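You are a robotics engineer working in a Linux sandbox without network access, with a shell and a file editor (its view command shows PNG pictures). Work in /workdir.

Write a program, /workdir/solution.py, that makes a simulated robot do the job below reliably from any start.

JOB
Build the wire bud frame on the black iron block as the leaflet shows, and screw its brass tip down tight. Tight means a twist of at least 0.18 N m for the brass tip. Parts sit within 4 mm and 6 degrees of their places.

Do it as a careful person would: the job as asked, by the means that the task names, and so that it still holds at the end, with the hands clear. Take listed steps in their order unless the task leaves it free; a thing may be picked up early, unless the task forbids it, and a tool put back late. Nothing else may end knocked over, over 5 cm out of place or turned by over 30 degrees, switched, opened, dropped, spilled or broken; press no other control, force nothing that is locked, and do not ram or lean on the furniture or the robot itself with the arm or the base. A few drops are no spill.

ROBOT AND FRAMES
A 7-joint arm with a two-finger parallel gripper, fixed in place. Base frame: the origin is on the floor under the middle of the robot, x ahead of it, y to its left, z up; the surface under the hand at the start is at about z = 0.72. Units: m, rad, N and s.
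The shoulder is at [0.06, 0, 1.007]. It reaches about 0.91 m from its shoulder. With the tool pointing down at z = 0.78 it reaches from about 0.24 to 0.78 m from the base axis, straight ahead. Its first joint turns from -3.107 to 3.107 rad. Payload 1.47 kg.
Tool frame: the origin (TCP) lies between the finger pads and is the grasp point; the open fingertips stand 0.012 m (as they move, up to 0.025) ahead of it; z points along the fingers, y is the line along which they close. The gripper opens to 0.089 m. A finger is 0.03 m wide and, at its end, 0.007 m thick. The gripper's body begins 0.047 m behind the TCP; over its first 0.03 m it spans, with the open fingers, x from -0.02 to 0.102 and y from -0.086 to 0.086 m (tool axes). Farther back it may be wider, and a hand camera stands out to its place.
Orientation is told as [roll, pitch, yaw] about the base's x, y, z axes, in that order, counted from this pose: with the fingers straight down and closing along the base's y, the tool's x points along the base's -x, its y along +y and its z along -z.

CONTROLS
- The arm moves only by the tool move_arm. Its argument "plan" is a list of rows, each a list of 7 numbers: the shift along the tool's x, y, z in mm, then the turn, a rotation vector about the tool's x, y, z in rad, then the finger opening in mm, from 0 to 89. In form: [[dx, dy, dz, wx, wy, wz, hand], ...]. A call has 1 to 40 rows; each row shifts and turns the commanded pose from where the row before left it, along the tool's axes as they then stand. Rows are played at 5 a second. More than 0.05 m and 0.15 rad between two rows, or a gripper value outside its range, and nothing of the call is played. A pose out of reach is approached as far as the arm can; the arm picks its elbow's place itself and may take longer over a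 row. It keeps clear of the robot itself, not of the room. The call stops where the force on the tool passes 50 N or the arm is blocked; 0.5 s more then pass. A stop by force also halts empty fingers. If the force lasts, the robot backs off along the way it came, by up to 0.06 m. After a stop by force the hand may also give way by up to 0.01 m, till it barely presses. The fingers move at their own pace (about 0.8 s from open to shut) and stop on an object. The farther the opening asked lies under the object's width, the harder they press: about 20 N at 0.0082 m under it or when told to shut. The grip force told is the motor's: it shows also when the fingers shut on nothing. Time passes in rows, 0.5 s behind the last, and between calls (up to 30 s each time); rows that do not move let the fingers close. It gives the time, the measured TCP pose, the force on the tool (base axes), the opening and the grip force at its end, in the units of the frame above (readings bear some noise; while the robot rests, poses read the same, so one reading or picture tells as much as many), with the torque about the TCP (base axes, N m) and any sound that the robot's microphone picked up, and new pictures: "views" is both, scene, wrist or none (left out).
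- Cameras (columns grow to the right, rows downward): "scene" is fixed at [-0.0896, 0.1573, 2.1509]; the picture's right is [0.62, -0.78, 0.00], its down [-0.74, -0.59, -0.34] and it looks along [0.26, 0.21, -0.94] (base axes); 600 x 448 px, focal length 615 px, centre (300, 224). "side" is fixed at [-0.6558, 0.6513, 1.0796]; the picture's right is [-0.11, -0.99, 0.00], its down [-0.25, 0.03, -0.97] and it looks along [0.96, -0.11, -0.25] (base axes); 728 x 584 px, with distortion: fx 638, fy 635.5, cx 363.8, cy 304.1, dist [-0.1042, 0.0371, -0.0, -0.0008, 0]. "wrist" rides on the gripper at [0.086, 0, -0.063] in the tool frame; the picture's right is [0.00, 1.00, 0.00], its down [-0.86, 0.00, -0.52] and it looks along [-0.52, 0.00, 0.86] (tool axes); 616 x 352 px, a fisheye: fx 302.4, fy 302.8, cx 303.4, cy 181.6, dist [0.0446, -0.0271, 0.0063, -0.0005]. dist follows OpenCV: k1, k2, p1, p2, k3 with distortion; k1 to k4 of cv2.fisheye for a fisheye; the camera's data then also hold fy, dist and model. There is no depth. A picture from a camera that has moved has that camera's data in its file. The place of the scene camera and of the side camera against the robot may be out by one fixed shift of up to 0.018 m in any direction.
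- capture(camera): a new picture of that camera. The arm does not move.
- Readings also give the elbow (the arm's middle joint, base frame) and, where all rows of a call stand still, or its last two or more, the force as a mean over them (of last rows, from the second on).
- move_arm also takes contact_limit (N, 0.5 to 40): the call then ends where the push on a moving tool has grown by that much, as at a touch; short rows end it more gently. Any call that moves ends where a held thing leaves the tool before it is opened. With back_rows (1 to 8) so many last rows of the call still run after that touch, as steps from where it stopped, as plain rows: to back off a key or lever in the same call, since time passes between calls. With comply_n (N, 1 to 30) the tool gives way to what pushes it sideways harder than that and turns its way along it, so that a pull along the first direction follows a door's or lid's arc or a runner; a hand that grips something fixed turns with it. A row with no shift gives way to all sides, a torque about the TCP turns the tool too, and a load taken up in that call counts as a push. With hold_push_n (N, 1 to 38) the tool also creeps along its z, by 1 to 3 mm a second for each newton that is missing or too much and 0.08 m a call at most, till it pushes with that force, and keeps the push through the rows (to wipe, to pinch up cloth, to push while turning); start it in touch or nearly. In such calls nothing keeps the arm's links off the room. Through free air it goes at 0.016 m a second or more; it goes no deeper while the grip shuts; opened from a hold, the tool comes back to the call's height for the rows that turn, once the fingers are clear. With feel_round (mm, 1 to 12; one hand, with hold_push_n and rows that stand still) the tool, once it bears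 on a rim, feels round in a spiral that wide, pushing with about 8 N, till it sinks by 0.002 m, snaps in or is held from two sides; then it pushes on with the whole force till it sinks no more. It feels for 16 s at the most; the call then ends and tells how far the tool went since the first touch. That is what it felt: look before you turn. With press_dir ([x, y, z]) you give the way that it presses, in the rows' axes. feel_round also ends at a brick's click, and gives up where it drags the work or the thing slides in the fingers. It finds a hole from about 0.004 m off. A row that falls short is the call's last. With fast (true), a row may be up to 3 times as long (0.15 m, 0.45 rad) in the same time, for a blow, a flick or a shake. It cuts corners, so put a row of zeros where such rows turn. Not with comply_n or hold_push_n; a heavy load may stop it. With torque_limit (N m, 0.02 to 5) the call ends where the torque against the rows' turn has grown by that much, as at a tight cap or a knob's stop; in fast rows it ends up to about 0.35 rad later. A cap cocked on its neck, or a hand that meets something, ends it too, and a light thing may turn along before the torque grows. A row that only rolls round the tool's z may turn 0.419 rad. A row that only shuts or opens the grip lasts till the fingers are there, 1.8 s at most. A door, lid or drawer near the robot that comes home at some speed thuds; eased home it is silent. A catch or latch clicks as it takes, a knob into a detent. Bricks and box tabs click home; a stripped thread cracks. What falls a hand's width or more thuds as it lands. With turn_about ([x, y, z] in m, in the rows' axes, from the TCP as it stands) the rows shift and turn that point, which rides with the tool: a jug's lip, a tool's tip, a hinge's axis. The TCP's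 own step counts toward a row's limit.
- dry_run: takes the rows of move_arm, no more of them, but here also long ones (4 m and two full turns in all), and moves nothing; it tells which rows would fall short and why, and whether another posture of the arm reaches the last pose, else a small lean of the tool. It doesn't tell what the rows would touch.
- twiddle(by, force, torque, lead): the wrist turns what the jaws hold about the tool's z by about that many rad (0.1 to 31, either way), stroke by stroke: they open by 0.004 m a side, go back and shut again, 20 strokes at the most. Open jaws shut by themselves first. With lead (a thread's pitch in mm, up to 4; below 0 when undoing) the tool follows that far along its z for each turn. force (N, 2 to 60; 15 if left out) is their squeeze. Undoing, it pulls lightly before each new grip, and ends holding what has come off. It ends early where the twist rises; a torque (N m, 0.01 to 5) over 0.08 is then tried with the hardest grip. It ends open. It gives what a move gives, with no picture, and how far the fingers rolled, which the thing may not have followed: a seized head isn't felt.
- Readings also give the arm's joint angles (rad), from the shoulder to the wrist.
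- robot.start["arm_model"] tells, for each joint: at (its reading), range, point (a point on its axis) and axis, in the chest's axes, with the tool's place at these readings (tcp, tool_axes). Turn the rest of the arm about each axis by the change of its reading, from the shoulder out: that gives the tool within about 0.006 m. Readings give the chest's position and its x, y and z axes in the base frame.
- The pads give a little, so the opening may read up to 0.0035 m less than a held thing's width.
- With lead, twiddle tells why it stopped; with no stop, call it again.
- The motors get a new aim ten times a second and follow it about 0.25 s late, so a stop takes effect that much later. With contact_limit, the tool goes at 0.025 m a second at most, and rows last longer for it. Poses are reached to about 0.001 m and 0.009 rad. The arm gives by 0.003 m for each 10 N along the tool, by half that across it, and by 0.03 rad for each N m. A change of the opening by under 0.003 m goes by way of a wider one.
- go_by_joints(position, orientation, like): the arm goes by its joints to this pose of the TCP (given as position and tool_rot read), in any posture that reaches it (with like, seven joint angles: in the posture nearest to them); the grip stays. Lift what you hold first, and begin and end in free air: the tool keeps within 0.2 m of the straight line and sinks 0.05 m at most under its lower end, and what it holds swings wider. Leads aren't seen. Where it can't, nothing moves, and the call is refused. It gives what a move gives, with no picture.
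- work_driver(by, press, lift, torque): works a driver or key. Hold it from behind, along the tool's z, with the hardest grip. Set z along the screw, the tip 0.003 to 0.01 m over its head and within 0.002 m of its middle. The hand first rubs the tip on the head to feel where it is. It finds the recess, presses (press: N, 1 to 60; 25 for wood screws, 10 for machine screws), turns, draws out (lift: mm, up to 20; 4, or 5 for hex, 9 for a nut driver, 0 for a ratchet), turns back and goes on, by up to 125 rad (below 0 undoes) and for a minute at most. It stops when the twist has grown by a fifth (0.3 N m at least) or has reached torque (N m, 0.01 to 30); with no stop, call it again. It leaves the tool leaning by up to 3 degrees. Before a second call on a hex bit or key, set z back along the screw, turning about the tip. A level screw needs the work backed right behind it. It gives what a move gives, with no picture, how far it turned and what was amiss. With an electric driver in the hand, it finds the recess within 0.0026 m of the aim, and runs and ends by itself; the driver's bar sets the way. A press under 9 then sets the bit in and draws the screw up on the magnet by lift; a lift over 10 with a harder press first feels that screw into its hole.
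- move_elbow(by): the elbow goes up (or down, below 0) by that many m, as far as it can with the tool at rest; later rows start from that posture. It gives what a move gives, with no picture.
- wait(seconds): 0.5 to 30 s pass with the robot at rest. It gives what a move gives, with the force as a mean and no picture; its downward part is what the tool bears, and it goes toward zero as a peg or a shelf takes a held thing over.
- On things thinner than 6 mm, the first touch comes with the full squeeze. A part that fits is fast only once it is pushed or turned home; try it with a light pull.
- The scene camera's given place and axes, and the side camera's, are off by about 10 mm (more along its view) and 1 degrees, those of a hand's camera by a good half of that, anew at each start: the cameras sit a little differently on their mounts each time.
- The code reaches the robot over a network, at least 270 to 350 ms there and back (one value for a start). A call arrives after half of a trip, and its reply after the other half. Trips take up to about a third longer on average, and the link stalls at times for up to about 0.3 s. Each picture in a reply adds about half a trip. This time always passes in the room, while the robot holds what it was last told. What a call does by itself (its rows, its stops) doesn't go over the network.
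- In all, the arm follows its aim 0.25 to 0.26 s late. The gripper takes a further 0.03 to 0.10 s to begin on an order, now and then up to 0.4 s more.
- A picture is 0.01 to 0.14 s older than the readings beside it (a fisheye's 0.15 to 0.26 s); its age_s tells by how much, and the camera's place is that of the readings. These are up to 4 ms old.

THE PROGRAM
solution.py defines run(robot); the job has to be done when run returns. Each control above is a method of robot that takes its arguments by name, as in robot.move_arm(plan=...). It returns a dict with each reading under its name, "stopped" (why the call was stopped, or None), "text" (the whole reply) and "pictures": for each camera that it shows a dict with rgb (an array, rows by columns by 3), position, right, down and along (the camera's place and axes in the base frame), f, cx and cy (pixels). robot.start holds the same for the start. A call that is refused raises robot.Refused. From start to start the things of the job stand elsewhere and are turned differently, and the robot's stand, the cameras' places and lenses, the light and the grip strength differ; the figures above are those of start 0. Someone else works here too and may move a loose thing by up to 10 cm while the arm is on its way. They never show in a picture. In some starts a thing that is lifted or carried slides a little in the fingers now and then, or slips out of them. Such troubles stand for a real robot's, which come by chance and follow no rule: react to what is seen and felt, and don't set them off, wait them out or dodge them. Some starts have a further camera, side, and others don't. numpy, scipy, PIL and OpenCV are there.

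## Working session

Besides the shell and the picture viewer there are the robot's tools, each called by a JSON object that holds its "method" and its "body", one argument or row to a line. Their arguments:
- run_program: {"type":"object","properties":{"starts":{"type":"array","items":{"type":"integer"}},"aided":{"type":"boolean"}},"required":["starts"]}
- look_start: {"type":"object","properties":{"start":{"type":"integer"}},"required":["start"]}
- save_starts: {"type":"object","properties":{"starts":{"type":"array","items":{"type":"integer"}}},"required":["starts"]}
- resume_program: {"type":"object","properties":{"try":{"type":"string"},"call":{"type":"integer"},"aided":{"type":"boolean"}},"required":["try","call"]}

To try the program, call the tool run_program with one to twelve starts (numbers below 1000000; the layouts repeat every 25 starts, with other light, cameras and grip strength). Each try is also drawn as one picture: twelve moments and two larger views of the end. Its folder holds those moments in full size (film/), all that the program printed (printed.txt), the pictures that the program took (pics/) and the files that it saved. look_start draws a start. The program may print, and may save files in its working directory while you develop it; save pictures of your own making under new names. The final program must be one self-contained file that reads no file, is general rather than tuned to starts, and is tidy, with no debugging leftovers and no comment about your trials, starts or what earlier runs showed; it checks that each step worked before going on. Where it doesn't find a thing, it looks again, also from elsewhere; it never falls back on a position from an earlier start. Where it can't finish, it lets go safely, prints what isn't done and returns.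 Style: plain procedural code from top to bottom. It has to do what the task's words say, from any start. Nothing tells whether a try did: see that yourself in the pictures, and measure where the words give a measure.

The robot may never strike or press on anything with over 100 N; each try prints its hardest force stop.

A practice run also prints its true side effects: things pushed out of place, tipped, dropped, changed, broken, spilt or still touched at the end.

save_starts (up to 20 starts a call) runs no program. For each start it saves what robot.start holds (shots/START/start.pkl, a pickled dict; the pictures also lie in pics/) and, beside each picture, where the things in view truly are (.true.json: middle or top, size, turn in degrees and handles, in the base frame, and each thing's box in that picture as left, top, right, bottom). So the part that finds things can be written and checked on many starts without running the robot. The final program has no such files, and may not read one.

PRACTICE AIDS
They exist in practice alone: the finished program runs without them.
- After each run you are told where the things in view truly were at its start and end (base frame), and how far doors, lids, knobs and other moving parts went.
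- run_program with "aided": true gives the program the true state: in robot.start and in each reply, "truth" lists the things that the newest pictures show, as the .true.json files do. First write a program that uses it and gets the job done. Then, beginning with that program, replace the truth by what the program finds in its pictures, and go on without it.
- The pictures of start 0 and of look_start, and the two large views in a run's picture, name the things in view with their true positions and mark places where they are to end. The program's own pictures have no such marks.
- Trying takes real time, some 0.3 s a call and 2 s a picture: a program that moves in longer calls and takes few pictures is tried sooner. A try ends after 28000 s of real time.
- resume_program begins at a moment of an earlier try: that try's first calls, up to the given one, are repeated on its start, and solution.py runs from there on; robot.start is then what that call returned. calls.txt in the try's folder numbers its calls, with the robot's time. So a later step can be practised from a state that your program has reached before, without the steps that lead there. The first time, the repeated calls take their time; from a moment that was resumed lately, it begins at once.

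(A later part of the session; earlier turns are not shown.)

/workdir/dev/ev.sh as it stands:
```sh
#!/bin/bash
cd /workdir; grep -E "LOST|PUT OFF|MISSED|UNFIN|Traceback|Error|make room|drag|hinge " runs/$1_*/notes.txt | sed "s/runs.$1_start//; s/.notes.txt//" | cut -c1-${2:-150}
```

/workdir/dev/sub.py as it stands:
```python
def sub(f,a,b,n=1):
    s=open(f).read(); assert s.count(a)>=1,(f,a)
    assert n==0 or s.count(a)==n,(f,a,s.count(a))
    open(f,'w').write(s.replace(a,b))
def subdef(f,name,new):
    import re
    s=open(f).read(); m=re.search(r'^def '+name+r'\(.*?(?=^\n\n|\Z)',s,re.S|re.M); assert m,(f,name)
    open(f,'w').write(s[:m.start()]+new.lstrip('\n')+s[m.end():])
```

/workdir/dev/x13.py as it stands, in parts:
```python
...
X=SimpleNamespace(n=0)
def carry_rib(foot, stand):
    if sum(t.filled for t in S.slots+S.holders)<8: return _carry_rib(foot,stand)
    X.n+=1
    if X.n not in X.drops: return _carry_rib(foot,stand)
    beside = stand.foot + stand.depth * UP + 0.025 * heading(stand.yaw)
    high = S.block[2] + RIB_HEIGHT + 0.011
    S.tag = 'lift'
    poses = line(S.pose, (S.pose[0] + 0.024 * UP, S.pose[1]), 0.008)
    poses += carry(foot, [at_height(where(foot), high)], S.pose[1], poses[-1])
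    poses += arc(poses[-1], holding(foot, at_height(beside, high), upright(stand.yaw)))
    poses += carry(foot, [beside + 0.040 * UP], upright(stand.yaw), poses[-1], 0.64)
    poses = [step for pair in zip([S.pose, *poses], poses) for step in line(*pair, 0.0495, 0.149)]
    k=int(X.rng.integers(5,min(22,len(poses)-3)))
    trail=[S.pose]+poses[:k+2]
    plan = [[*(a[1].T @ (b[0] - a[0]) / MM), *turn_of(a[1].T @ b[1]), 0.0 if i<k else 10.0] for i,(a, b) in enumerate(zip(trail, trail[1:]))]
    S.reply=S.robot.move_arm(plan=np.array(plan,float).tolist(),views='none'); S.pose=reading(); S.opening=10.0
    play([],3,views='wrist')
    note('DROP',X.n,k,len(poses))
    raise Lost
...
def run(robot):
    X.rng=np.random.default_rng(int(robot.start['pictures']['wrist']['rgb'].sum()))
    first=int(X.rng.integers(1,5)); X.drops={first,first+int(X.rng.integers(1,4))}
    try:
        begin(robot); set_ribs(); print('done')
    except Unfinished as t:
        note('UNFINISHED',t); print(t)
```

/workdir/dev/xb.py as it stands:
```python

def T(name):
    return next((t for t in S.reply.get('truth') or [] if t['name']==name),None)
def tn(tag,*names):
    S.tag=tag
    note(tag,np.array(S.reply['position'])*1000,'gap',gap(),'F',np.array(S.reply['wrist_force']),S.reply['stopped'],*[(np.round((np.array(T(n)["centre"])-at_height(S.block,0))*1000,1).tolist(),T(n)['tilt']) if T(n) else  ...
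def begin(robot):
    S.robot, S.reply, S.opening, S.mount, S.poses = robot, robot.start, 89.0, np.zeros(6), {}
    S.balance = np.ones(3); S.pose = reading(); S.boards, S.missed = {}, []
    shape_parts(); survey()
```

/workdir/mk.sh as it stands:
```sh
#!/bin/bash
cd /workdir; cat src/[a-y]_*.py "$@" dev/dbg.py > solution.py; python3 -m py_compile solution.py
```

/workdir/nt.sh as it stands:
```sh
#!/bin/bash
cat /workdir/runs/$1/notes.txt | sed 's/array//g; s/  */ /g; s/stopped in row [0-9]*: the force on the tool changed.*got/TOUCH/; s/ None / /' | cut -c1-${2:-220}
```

{"method": "run_program", "body": {
  "starts": [224,229,230,231]
}}

```text
start 224: the program ran to its end; ended at 1207 s after 417 calls; force stops 0; side effects: none; picture: runs/037_start224/film.png
truly, at the start (base frame, m): iron block middle [0.669, -0.085, 0.848], turned -90.0 degrees; wire rib middle [0.619, 0.066, 0.846], turned 4.0 degrees; wire rib middle [0.616, 0.108, 0.846], turned 4.0 degrees; wire rib middle [0.613, 0.15, 0.846], turned 4.0 degrees; wire rib middle [0.611, 0.192, 0.846], turned 4.0 degrees; wire rib middle [0.627, -0.241, 0.846], turned -4.0 degrees; wire rib middle [0.624, -0.283, 0.846], turned -4.0 degrees; wire rib middle [0.621, -0.325, 0.846], turned -4.0 degrees; wire rib middle [0.618, -0.367, 0.846], turned -4.0 degrees; woven wire band middle [0.611, 0.31, 0.74], turned -86.0 degrees; large twisted hoop middle [0.618, -0.483, 0.744], turned -94.0 degrees; small twisted hoop middle [0.611, 0.31, 0.744], turned -86.0 degrees; crown cup middle [0.723, -0.222, 0.738], turned 90.0 degrees; brass tip middle [0.544, -0.351, 0.747], turned 179.0 degrees
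truly, at the end (base frame, m): iron block middle [0.669, -0.085, 0.848], turned -90.0 degrees; wire rib middle [0.724, -0.086, 0.843], turned 0.0 degrees; wire rib middle [0.708, -0.047, 0.843], turned 45.0 degrees; wire rib middle [0.67, -0.03, 0.843], turned 90.0 degrees; wire rib middle [0.632, -0.045, 0.843], turned 135.0 degrees; wire rib middle [0.707, -0.125, 0.843], turned -45.0 degrees; wire rib middle [0.669, -0.14, 0.843], turned -90.0 degrees; wire rib middle [0.631, -0.124, 0.843], turned -135.0 degrees; wire rib middle [0.614, -0.087, 0.843], turned 180.0 degrees; woven wire band middle [0.669, -0.085, 0.813], turned -100.0 degrees; large twisted hoop middle [0.67, -0.086, 0.871], turned -97.0 degrees; small twisted hoop middle [0.667, -0.086, 0.916], turned -126.0 degrees; crown cup middle [0.669, -0.086, 0.955], turned 128.0 degrees; brass tip middle [0.669, -0.085, 0.984], turned -60.0 degrees; leaflet middle [0.925, -0.026, 0.853], turned -84.0 degrees
truly, parts that move: straight wire end tip turns from 0 (shut) to 178 (open) degrees: -0 at the start, -0 to -0 on the way, -0 at the end
The frame is built and its tip is tight.

start 229: the program ran to its end; ended at 1095 s after 334 calls; force stops 0; side effects: none; picture: runs/037_start229/film.png
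truly, at the start (base frame, m): iron block middle [0.594, 0.02, 0.848], turned -90.0 degrees; wire rib middle [0.551, 0.169, 0.846], turned -2.0 degrees; wire rib middle [0.553, 0.211, 0.846], turned -2.0 degrees; wire rib middle [0.554, 0.253, 0.846], turned -2.0 degrees; wire rib middle [0.556, 0.295, 0.846], turned -2.0 degrees; wire rib middle [0.563, -0.11, 0.846], turned -1.0 degrees; wire rib middle [0.563, -0.152, 0.846], turned -1.0 degrees; wire rib middle [0.562, -0.194, 0.846], turned -1.0 degrees; wire rib middle [0.561, -0.236, 0.846], turned -1.0 degrees; woven wire band middle [0.568, 0.412, 0.74], turned -92.0 degrees; large twisted hoop middle [0.567, -0.352, 0.744], turned -91.0 degrees; small twisted hoop middle [0.568, 0.412, 0.744], turned -92.0 degrees; crown cup middle [0.58, -0.528, 0.731], turned -71.0 degrees; brass tip middle [0.46, -0.533, 0.738], turned 49.0 degrees; parts board middle [0.568, -0.272, 0.733], turned -91.0 degrees
truly, at the end (base frame, m): iron block middle [0.594, 0.02, 0.848], turned -90.0 degrees; wire rib middle [0.632, 0.059, 0.843], turned 45.0 degrees; wire rib middle [0.557, 0.061, 0.843], turned 135.0 degrees; wire rib middle [0.594, 0.075, 0.843], turned 90.0 degrees; wire rib middle [0.539, 0.021, 0.843], turned -179.0 degrees; wire rib middle [0.649, 0.021, 0.843], turned 0.0 degrees; wire rib middle [0.634, -0.018, 0.843], turned -45.0 degrees; wire rib middle [0.595, -0.035, 0.843], turned -90.0 degrees; wire rib middle [0.556, -0.02, 0.843], turned -135.0 degrees; woven wire band middle [0.594, 0.021, 0.813], turned -114.0 degrees; large twisted hoop middle [0.593, 0.022, 0.871], turned -56.0 degrees; small twisted hoop middle [0.593, 0.018, 0.916], turned -93.0 degrees; crown cup middle [0.594, 0.021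, 0.955], turned -42.0 degrees; brass tip middle [0.594, 0.02, 0.984], turned -52.0 degrees; leaflet middle [0.855, 0.056, 0.853], turned -92.0 degrees
truly, parts that move: straight wire end tip turns from 0 (shut) to 178 (open) degrees: -0 at the start, -0 to -0 on the way, -0 at the end
The frame is built and its tip is tight.

start 230: the program ran to its end; ended at 898 s after 292 calls; force stops 0; side effects: none; picture: runs/037_start230/film.png
truly, at the start (base frame, m): iron block middle [0.632, 0.023, 0.848], turned -1.0 degrees; wire rib middle [0.668, 0.157, 0.846], turned 3.0 degrees; wire rib middle [0.665, 0.199, 0.846], turned 3.0 degrees; wire rib middle [0.663, 0.241, 0.846], turned 3.0 degrees; wire rib middle [0.66, 0.283, 0.846], turned 3.0 degrees; wire rib middle [0.665, -0.115, 0.846], turned 1.0 degrees; wire rib middle [0.666, -0.157, 0.846], turned 1.0 degrees; wire rib middle [0.666, -0.199, 0.846], turned 1.0 degrees; wire rib middle [0.667, -0.241, 0.846], turned 1.0 degrees; woven wire band middle [0.661, 0.401, 0.74], turned -87.0 degrees; large twisted hoop middle [0.676, -0.358, 0.744], turned -89.0 degrees; small twisted hoop middle [0.661, 0.401, 0.744], turned -87.0 degrees; crown cup middle [0.769, -0.118, 0.74], turned 49.0 degrees; brass tip middle [0.59, -0.134, 0.747], turned 97.0 degrees
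truly, at the end (base frame, m): iron block middle [0.632, 0.023, 0.848], turned -1.0 degrees; wire rib middle [0.671, 0.062, 0.843], turned 44.0 degrees; wire rib middle [0.633, 0.078, 0.843], turned 89.0 degrees; wire rib middle [0.596, 0.065, 0.843], turned 134.0 degrees; wire rib middle [0.577, 0.024, 0.843], turned 180.0 degrees; wire rib middle [0.687, 0.025, 0.843], turned -1.0 degrees; wire rib middle [0.669, -0.018, 0.843], turned -46.0 degrees; wire rib middle [0.631, -0.032, 0.843], turned -91.0 degrees; wire rib middle [0.594, -0.017, 0.843], turned -136.0 degrees; woven wire band middle [0.632, 0.023, 0.813], turned -111.0 degrees; large twisted hoop middle [0.632, 0.024, 0.871], turned -61.0 degrees; small twisted hoop middle [0.632, 0.024, 0.916], turned -127.0 degrees; crown cup middle [0.632, 0.023, 0.955], turned 14.0 degrees; brass tip middle [0.632, 0.023, 0.984], turned -18.0 degrees
truly, parts that move: straight wire end tip turns from 0 (shut) to 178 (open) degrees: -0 at the start, -0 to -0 on the way, -0 at the end
The frame is built and its tip is tight.

start 231: the program ran to its end; ended at 1002 s after 314 calls; force stops 0; side effects: none; picture: runs/037_start231/film.png
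truly, at the start (base frame, m): iron block middle [0.518, 0.4, 0.848], turned -32.0 degrees; wire rib middle [0.395, 0.477, 0.846], turned 47.0 degrees; wire rib middle [0.365, 0.506, 0.846], turned 47.0 degrees; wire rib middle [0.334, 0.535, 0.846], turned 47.0 degrees; wire rib middle [0.303, 0.564, 0.846], turned 47.0 degrees; wire rib middle [0.596, 0.258, 0.846], turned 46.0 degrees; wire rib middle [0.626, 0.229, 0.846], turned 46.0 degrees; wire rib middle [0.656, 0.2, 0.846], turned 46.0 degrees; wire rib middle [0.686, 0.17, 0.846], turned 46.0 degrees; woven wire band middle [0.223, 0.65, 0.74], turned -43.0 degrees; large twisted hoop middle [0.775, 0.095, 0.744], turned -44.0 degrees; small twisted hoop middle [0.223, 0.65, 0.744], turned -43.0 degrees; crown cup middle [0.464, 0.26, 0.731], turned 168.0 degrees; brass tip middle [0.731, 0.315, 0.733], turned 139.0 degrees; parts board middle [0.289, 0.588, 0.733], turned -43.0 degrees
truly, at the end (base frame, m): iron block middle [0.518, 0.4, 0.848], turned -32.0 degrees; wire rib middle [0.546, 0.447, 0.843], turned 58.0 degrees; wire rib middle [0.506, 0.453, 0.843], turned 103.0 degrees; wire rib middle [0.472, 0.429, 0.843], turned 148.0 degrees; wire rib middle [0.464, 0.39, 0.843], turned -167.0 degrees; wire rib middle [0.571, 0.413, 0.843], turned 13.0 degrees; wire rib middle [0.563, 0.369, 0.843], turned -32.0 degrees; wire rib middle [0.53, 0.347, 0.843], turned -77.0 degrees; wire rib middle [0.49, 0.352, 0.843], turned -122.0 degrees; woven wire band middle [0.517, 0.4, 0.813], turned -44.0 degrees; large twisted hoop middle [0.518, 0.4, 0.871], turned -39.0 degrees; small twisted hoop middle [0.518, 0.4, 0.916], turned -25.0 degrees; crown cup middle [0.518, 0.399, 0.955], turned -143.0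 degrees; brass tip middle [0.518, 0.4, 0.984], turned 90.0 degrees; leaflet middle [0.668, 0.629, 0.853], turned -50.0 degrees
truly, parts that move: straight wire end tip turns from 0 (shut) to 178 (open) degrees: -0 at the start, -0 to -0 on the way, -0 at the end
The frame is built and its tip is tight.
```

```bash
cd /workdir; dev/ev.sh 037; cat dev/sc.sh; dev/sc.sh 037; grep -h onframe runs/037*/notes.txt | sed 's/array//g; s/  */ /g' | cut -c1-100; grep -h balance runs/037*/notes.txt
```

```text
224:[373|948] LOST brass tip stopped in row 9: the held thing left the tool; the commande [0.5442, -0.3539, 0.8989]
229:[44|125] LOST stopped in row 11: the held thing left the tool; t [0.5502, 0.2067, 1.107] []
#!/bin/bash
# lowest scores per kind of note
cd /workdir; F=$(for r in "$@"; do ls runs/${r}_*/notes.txt; done)
for k in stereo hover held onframe search; do for p in "woven band" "large hoop" "small hoop" "crown cup" "brass tip"; do
v=$(grep -h "] $k $p" $F | awk '{print $5}' | sort -n); [ -n "$v" ] && echo "$k $p: n=$(echo "$v"|wc -l) low $(echo "$v"|head -6|tr '\n' ' ') med $(echo "$v"|sed -n "$(( ($(echo "$v"|wc -l)+1)/2 ))p")"; done; done
echo look $(grep -h "] look" $F | awk '{print $NF}' | sort -n | head -8)
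echo prong $(grep -h "] prong" $F | awk '{print $NF}' | sort -n | head -8)
echo board $(grep -h "] board" $F | awk '{print $NF}' | sort -n | head -8)
echo mount $(grep -h "] mount" $F | awk '{print $3"/"$4}' | sort -n | head -12)
echo leaflet $(grep -h "] leaflet" $F | awk '{print $3}' | sort -n | head -8)
stereo woven band: n=4 low 0.652 0.676 0.701 0.720  med 0.676
stereo large hoop: n=4 low 0.805 0.855 0.875 0.879  med 0.855
stereo small hoop: n=4 low 0.800 0.824 0.834 0.836  med 0.824
stereo crown cup: n=9 low 0.904 0.918 0.918 0.920 0.923 0.923  med 0.923
stereo brass tip: n=12 low 0.232 0.642 0.656 0.661 0.665 0.715  med 0.715
hover woven band: n=8 low 0.67654866 0.69302344 0.71950406 0.72803146 0.7348105 0.75901467  med 0.72803146
hover large hoop: n=8 low 0.74645543 0.7801368 0.8139572 0.815857 0.83991075 0.88177615  med 0.815857
hover small hoop: n=8 low 0.8513102 0.8552551 0.8566752 0.8635634 0.864016 0.8695176  med 0.8635634
hover crown cup: n=11 low 0.830 0.851 0.855 0.868 0.873 0.879  med 0.879
hover brass tip: n=14 low 0.507 0.517 0.586 0.603 0.650 0.662  med 0.668
held woven band: n=9 low 0.506 0.513 0.515 0.520 0.520 0.524  med 0.520
held large hoop: n=8 low 0.591 0.637 0.638 0.662 0.702 0.706  med 0.662
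held small hoop: n=8 low 0.510 0.527 0.557 0.563 0.595 0.608  med 0.563
held crown cup: n=17 low 0.552 0.565 0.577 0.608 0.696 0.726  med 0.805
onframe woven band: n=4 low 0.508 0.528 0.550 0.556  med 0.528
onframe large hoop: n=4 low 0.667 0.683 0.722 0.723  med 0.683
onframe small hoop: n=4 low 0.647 0.668 0.702 0.726  med 0.668
onframe brass tip: n=4 low 0.767 0.797 0.823 0.868  med 0.797
search crown cup: n=5 low 0.482 0.861 0.896 0.923 0.959  med 0.896
search brass tip: n=5 low 0.465 0.687 0.768 0.858 0.971  med 0.768
look 0.050 0.765 0.888 0.959 0.993 0.999 1.010 1.015
prong 0.697 0.751 0.833 0.879 0.883 0.909 0.945 0.984
board 114 132 132 133 133 134 138 190
mount 54/0.151 56/0.154 57/0.129 59/0.192
leaflet 0.7474842 0.8471339 0.85287875 0.8803725
[174|476] onframe woven band 0.528 [0.35 0.13 0.67] 0.642
[196|539] onframe large hoop 0.723 [ 0.69 0.15 -1.01] 0.896
[223|608] onframe small hoop 0.726 [-1.25 -0.87 0.3 ] 1.666
[416|1206] onframe brass tip 0.797 [ 0.27 -0.74 -1.92] 2.568
[235|679] onframe woven band 0.508 [0.18 0.66 0.4 ] 0.248
[259|743] onframe large hoop 0.667 [-1.14 1.16 -0.88] 0.666
[280|803] onframe small hoop 0.647 [-0.64 -2.37 1.43] 1.254
[333|1093] onframe brass tip 0.767 [ 0.16 -0.69 -0.73] 2.633
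[191|485] onframe woven band 0.550 [-0.42 -1.26 -0.9 ] 0.482
[213|549] onframe large hoop 0.683 [-0.31 -0.18 0.07] 0.692
[238|614] onframe small hoop 0.668 [ 0.25 -0.75 -2.84] 3.001
[291|896] onframe brass tip 0.868 [ 0.3 -0.03 -0.44] 3.658
[153|433] onframe woven band 0.556 [-0.52 0.11 0.01] 1.341
[175|497] onframe large hoop 0.722 [ 0.48 -0.2 0.48] 1.449
[199|558] onframe small hoop 0.702 [ 0.08 -1.5 0.03] 2.309
[313|1000] onframe brass tip 0.823 [ 0.85 0.33 -1.13] 4.130
[4|9] balance 0.285 [0.99 0.97 1.04]
[4|11] balance 0.290 [0.91 1.   1.11]
[4|10] balance 0.355 [1.02 0.99 0.99]
[4|9] balance 0.351 [0.92 0.97 1.14]
```

```bash
cd /workdir && ./nt.sh 037_start224 150 | awk -F'[[|]' '$2>=223' | cut -c1-150 | head -120
```

```text
[223|608] onframe small hoop 0.726 [-1.25 -0.87 0.3 ] 1.666
[225|617] stereo crown cup 0.918 [ 723.59 -223.18 739.71] [ 723.76 -221.65 736.14] [0.14 0.1 0.99]
[225|617] refit crown cup 0.918 0.838 tilt 9.932 [-0.98 -0.57 -2.78]
[225|617] plan crown cup 50.000 cost 5.324 2.174 gap [2.72] lean 0.100 0.214 roll -0.785
[230|635] refit crown cup 0.905 0.816 tilt 11.290 [-1.6 -0.72 -2.8 ]
[230|635] hover crown cup 0.885 [ 723.6 -222.14 736.07] [0.15 0.13 0.98]
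[230|635] plan crown cup 50.000 cost 5.822 2.419 gap [2.5] lean 0.100 0.249 roll -0.863
[233|644] refit crown cup 0.898 0.764 tilt 15.765 [-1.79 -1.6 -1.75]
[233|644] hover crown cup 0.873 [ 723.48 -223.2 737.22] [0.15 0.23 0.96]
[233|644] plan crown cup 50.000 cost 7.003 5.452 gap [3.33] lean -0.500 0.234 roll -1.672
[238|659] refit crown cup 0.882 0.645 tilt 16.187 [-2.32 -1.16 -2.56]
[238|659] hover crown cup 0.868 [ 722.84 -222.71 736.47] [0.15 0.23 0.96]
[238|659] plan crown cup 50.000 cost 6.480 5.452 gap [2.66] lean -0.500 0.227 roll -1.663
[241|672] shut 50.000 [1.3 0.1 0.5] [0.44 0.42 0.29]
[242|675] held crown cup 0.805 0.805 moved [ 0.69 0.59 -1.04] [-0.01 -0.55 0. ] 50.000
[242|675] setting crown cup 3.702 [669.45 -85.52 962.71] roll -1.824
[243|678] held crown cup 0.810 0.810 moved [ 0.35 0.3 -0.43] [-0.03 0.27 0.02] 50.000
[247|688] stud crown cup [-0. 0.] [-0.32 -0.25] 969.534 50.000
[250|692] stud crown cup [-0.54 -1.29] [-0.52 -0.85] 969.535 50.000
[254|699] stud crown cup [0.54 1.29] [0.18 1.75] 969.534 50.000
[258|705] stud crown cup [-1.11 0.46] [-1.22 0.65] 969.534 50.000
[259|706] held crown cup 0.806 0.806 moved [-0.05 0. 0.11] [-0.07 0.33 0.04] 50.000
[262|714] stud crown cup [ 1.11 -0.46] [ 0.92 -0.46] 969.467 50.000
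[265|719] stud crown cup [-0. 0.] [0.02 0.34] 969.466 50.000
[269|725] stud crown cup [-1.07 -2.59] [-0.58 -2.56] 969.267 50.000
[273|731] stud crown cup [1.07 2.59] [0.62 2.54] 969.566 50.000
[274|732] held crown cup 0.805 0.805 moved [ 0.47 0.08 -0.48] [ 0.12 0.23 -0.06] 50.000
[276|738] stud crown cup [-1.64 -0.83] [-1.7 -0.65] 969.462 50.000
[282|747] stud crown cup [ 0.57 -1.75] [-0.7 -1.85] 969.462 50.000
[285|752] stud crown cup [-0.57 1.75] [-1.1 1.65] 969.562 50.000
[289|758] stud crown cup [1.64 0.83] [1.8 1.35] 969.362 50.000
[290|760] held crown cup 0.813 0.813 moved [-1.38 -0.27 1.24] [-0.2 -0.65 0.11] 50.000
[293|767] stud crown cup [-0. 0.] [ 0.2 -0.15] 969.022 50.000
[296|772] stud crown cup [-1.61 -3.88] [-1.6 -3.75] 969.122 50.000
[300|778] stud crown cup [1.61 3.88] [1.7 3.75] 969.122 50.000
[303|783] stud crown cup [-0. 0.] [0.2 0.15] 969.022 50.000
[304|784] held crown cup 0.817 0.817 moved [-0.23 0. 0.22] [ 0. -0.31 -0. ] 50.000
[306|788] setting crown cup 5.632 [678.72 123.58 739.71] roll -0.982
[307|793] held crown cup 0.726 0.726 moved [ 0.64 0.35 -0.84] [ 0.04 0.38 -0.02] 50.000
[308|795] putdown -0.491 [ 2.32 -1.04 0.05]
[313|808] stereo crown cup 0.947 [681.03 122.53 739.71] [680.37 125.3 740.41] [-0.03 -0.06 1. ]
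[313|808] refit crown cup 0.947 0.944 tilt 4.619 [0.11 0.21 0.97]
[313|808] plan crown cup 50.000 cost 0.523 0.235 gap [3.02] lean 0.000 0.000 roll 0.671
[316|820] refit crown cup 0.950 0.949 tilt 1.299 [-0. 0.05 0.06]
[316|820] hover crown cup 0.960 [680.55 125.2 739.72] [0. 0. 1.]
[316|820] plan crown cup 50.000 cost 0.436 0.235 gap [3.01] lean 0.000 0.000 roll 0.671
[318|825] refit crown cup 0.927 0.925 tilt 1.620 [0.04 0.07 0.08]
[318|825] hover crown cup 0.855 [680.81 125.13 739.71] [0. 0. 1.]
[318|825] plan crown cup 50.000 cost 0.436 0.235 gap [3.] lean 0.000 0.000 roll 0.671
[321|834] shut 49.400 [-0.1 -0.2 0.3] [-0.31 -0.13 0.57]
[322|838] held crown cup 0.789 0.789 moved [0.52 0.76 0.23] [ 0.16 -0.73 0. ] 49.400
[322|838] setting crown cup 3.398 [669.45 -85.52 962.71] roll 0.532
[323|842] held crown cup 0.577 0.577 moved [ 1.83 0.25 -1.85] [0.27 0.58 0.01] 49.400
[325|848] stud crown cup [0. 0.] [0.1 0.42] 971.231 49.400
[328|853] stud crown cup [1.29 0.54] [1.1 0.22] 968.831 49.400
[331|858] stud crown cup [-1.29 -0.54] [-1.3 -0.38] 971.331 49.400
[334|862] stud crown cup [ 0.46 -1.11] [ 0.5 -0.68] 971.231 49.400
[335|864] held crown cup 0.565 0.565 moved [-0.3 -0.07 0.18] [ 0.22 -0.37 -0. ] 49.400
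[338|871] stud crown cup [-0.46 1.11] [-0.16 1.55] 971.074 49.400
[342|877] stud crown cup [0. 0.] [ 0.34 -0.15] 966.971 49.400
[348|886] stud crown cup [2.59 1.07] [2.94 1.85] 969.671 49.400
[352|892] stud crown cup [-2.59 -1.07] [-3.06 -1.35] 971.074 49.400
[353|893] held crown cup 0.552 0.552 moved [-0.36 -0.05 0.43] [ 0.12 -0.02 0. ] 49.400
[358|905] stud crown cup [ 1.75 -0.57] [ 1.39 -0.24] 955.639 49.400
[363|917] stereo brass tip 0.665 [ 544.57 -351.24 739.71] [ 544.63 -351.57 746.93] [ 0.02 -0.02 1. ]
[363|917] refit brass tip 0.665 0.664 tilt 1.558 [ 0.22 -0.27 0.17]
[363|917] plan brass tip 26.000 cost 1.334 0.735 gap [3.05] lean 0.000 0.000 roll -1.986
[367|931] refit brass tip 0.641 0.639 tilt 2.402 [ 0.39 -0.07 -0.24]
[367|931] hover brass tip 0.603 [ 543.8 -351.12 746.65] [0. 0. 1.]
[367|931] plan brass tip 26.000 cost 1.330 0.735 gap [2.93] lean 0.000 0.000 roll -1.985
[369|937] refit brass tip 0.636 0.634 tilt 1.555 [ 0.36 0.15 -0.54]
[369|937] hover brass tip 0.668 [ 543. -350.78 746.62] [0. 0. 1.]
[369|937] plan brass tip 26.000 cost 1.233 0.635 gap [2.91] lean 0.000 0.000 roll -1.993
[372|945] shut 26.000 [-0.2 0.8 0.8] [-1.5 -0.42 -1.57]
[373|948] LOST brass tip stopped in row 9: the held thing left the tool; the commande [0.5442, -0.3539, 0.8989]
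[378|960] stereo brass tip 0.656 [ 545.62 -353.23 739.71] [ 548.38 -357.01 746.48] [ 0.01 -0. 1. ]
[378|960] refit brass tip 0.656 0.655 tilt 0.701 [ 0.06 -0.07 -0.05]
[378|960] plan brass tip 26.000 cost 0.795 0.635 gap [2.95] lean 0.000 0.000 roll 0.279
[382|976] refit brass tip 0.633 0.629 tilt 1.557 [ 0.17 -0.03 -0.33]
[382|976] hover brass tip 0.586 [ 548.25 -357.36 746.69] [0. 0. 1.]
[382|976] plan brass tip 26.000 cost 0.719 0.635 gap [2.98] lean 0.000 0.000 roll 0.280
[384|981] refit brass tip 0.639 0.637 tilt 1.984 [-0.13 0.16 -0.24]
[384|981] hover brass tip 0.662 [ 548.36 -357.31 746.69] [0. 0. 1.]
[384|981] plan brass tip 26.000 cost 0.719 0.635 gap [2.98] lean 0.000 0.000 roll 0.280
[387|989] shut 25.500 [ 0.2 -0.4 0.6] [0.24 2.61 1.06]
[388|994] setting brass tip 4.867 [669.45 -85.52 991.71] roll 2.200
[392|1005] stud brass tip [4.41 2.35] [4.1 1.87] 994.795 25.500
[393|1006] feel 0.084 [0. 0. 0.08]
[397|1012] stud brass tip [0. 0.] [-0.5 0.27] 993.911 25.500
[403|1020] stud brass tip [-0.66 1.24] [-0.3 0.67] 991.211 25.500
[405|1029] start [ 668.9 -85.6 1000.4] True [0. 0.1 0. ]
[409|1099] twiddle ['chest axes: [[1.0, 0.0, 0.0], [0.0, 1.0, 0.0], [0.0, 0.0, 1.0]]', 'fingers rolled: 18.5', 'strokes: 7'] [669.1 -85.3 996.3]
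[410|1178] twiddle ['chest axes: [[1.0, 0.0, 0.0], [0.0, 1.0, 0.0], [0.0, 0.0, 1.0]]', 'fingers rolled: 15.83', 'strokes: 8'] [668.6 -84.4 993.5]
[411|1192] twiddle ['fingers rolled: 0.506', 'strokes: 2', 'stopped: the twist at the wrist rose to the torque asked for'] [669.2 -84.2 993.5]
[416|1206] onframe brass tip 0.797 [ 0.27 -0.74 -1.92] 2.568
```

```bash
cd /workdir && for d in runs/03[4567]_start*; do echo -n "$(basename $d | sed 's/.*start//'):$(grep -c 'stud crown' $d/notes.txt)/$(grep -c 'stud brass' $d/notes.txt) "; done; echo; grep -n "stud\b" -A0 src/k_steps.py | head -3
```

```text
200:17/3 201:2/2 202:4/2 203:1/2 204:2/3 205:4/4 206:2/2 207:2/2 208:1/2 209:9/2 210:1/3 211:2/2 212:4/0 213:2/2 214:4/2 215:2/3 216:1/2 217:1/2 218:1/2 219:1/2 220:1/2 221:2/2 222:4/2 223:1/2 224:0/0 225:4/2 226:1/7 227:2/19 228:2/0 229:0/0 230:0/0 231:0/0 232:2/3 233:2/4 224:25/3 229:1/2 230:1/2 231:1/8 
114:def touch_stud(part, held, offset):
115:    """Lowers a part onto the stud, aiming so far off its axis. Gives how high over its seat the part stops."""
--
```

```bash
cd /workdir && ./nt.sh 037_start229 130 | awk -F'[[|]' '$2>=44 && $2<=110' | grep -v "slide\|plan rib" | head -40
```

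```text
[44|125] LOST stopped in row 11: the held thing left the tool; t [0.5502, 0.2067, 1.107] []
[46|129] look [-7.92 4.4 0. ] 0.050
[53|142] board 1 [564.25 322.33 728.4 ] -2.131 132
[54|147] board -1 [ 568.39 -271.94 728.4 ] -0.882 138
[55|150] search crown cup 0.959 [ 581.16 -526.79 732.07]
[57|160] stereo crown cup 0.923 [ 581.16 -526.79 732.07] [ 580.15 -528.4 729.65] [-0. -0.01 1. ]
[57|160] refit crown cup 0.923 0.920 tilt 0.615 [ 0.22 0.28 -0.68]
[58|167] search brass tip 0.858 [ 460.44 -532.41 738.97]
[60|179] stereo brass tip 0.760 [ 460.44 -532.41 738.97] [ 460.58 -533.34 737.6 ] [0.1 0.03 0.99]
[60|179] refit brass tip 0.760 0.744 tilt 5.955 [1.31 0.5 0.11]
[64|205] rough [36.02 32.36 30.29 27.08 19.18 18.53 18.44 18.34]
[64|205] ribsearch 0.537 [552.98 93.2 751.66] [0.03 0.01 1. ]
[66|233] ribstereo 0.599 [552.99 93.2 751.78] [0.01 0.02 1. ] [ 0.02 -1. 0.02]
[66|233] stand 0.915 [563.54 49.94 725.4 ] [False, False]
[69|245] hover rib 0.663 [552.95 93.11 751.51] [ 0.02 -1. 0.02]
[71|251] hover rib 0.675 [552.95 93.12 751.48] [ 0.02 -1. 0.02]
[74|259] shut 33.200 [ 0.6 -0.1 -0.2] [-0.24 0.68 0.74]
[75|263] heldrib 0.356 0.403 [-1.83 3.01 0.21] [0.58 0.03 4.62] 33.200
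[75|263] stand 1.527 [563.54 49.94 725.4 ] [False, False]
[76|272] heldrib 0.411 0.484 [-0.38 0. 0.05] [0.01 0. 0.07] 33.200
[79|281] top 0.000 [12.89 7.02 3.19]
[98|316] sunk 2.840 33.400
[99|318] heldrib 0.369 0.469 [-3.28 -1.36 -0.47] [ 2.97 0.19 -2.83] 32.800
[102|326] top 0.060 [11.77 -6.17 1.28]
```

```bash
cd /workdir && python3 - <<'EOF'
exec(open('dev/sub.py').read())
import shutil; shutil.copy('dev/x13.py','dev/x16.py')
sub('dev/x16.py',"k=int(X.rng.integers(5,min(22,len(poses)-3)))","k=int(X.rng.integers(7,11))")
sub('dev/x16.py',"first=int(X.rng.integers(1,5)); X.drops={first,first+int(X.rng.integers(1,4))}","X.drops={int(X.rng.integers(1,5)),int(X.rng.integers(5,9))}")
sub('dev/x16.py',">1500",">2500")
EOF
./mk.sh dev/xb.py dev/x16.py
```

```text
(no output)
```

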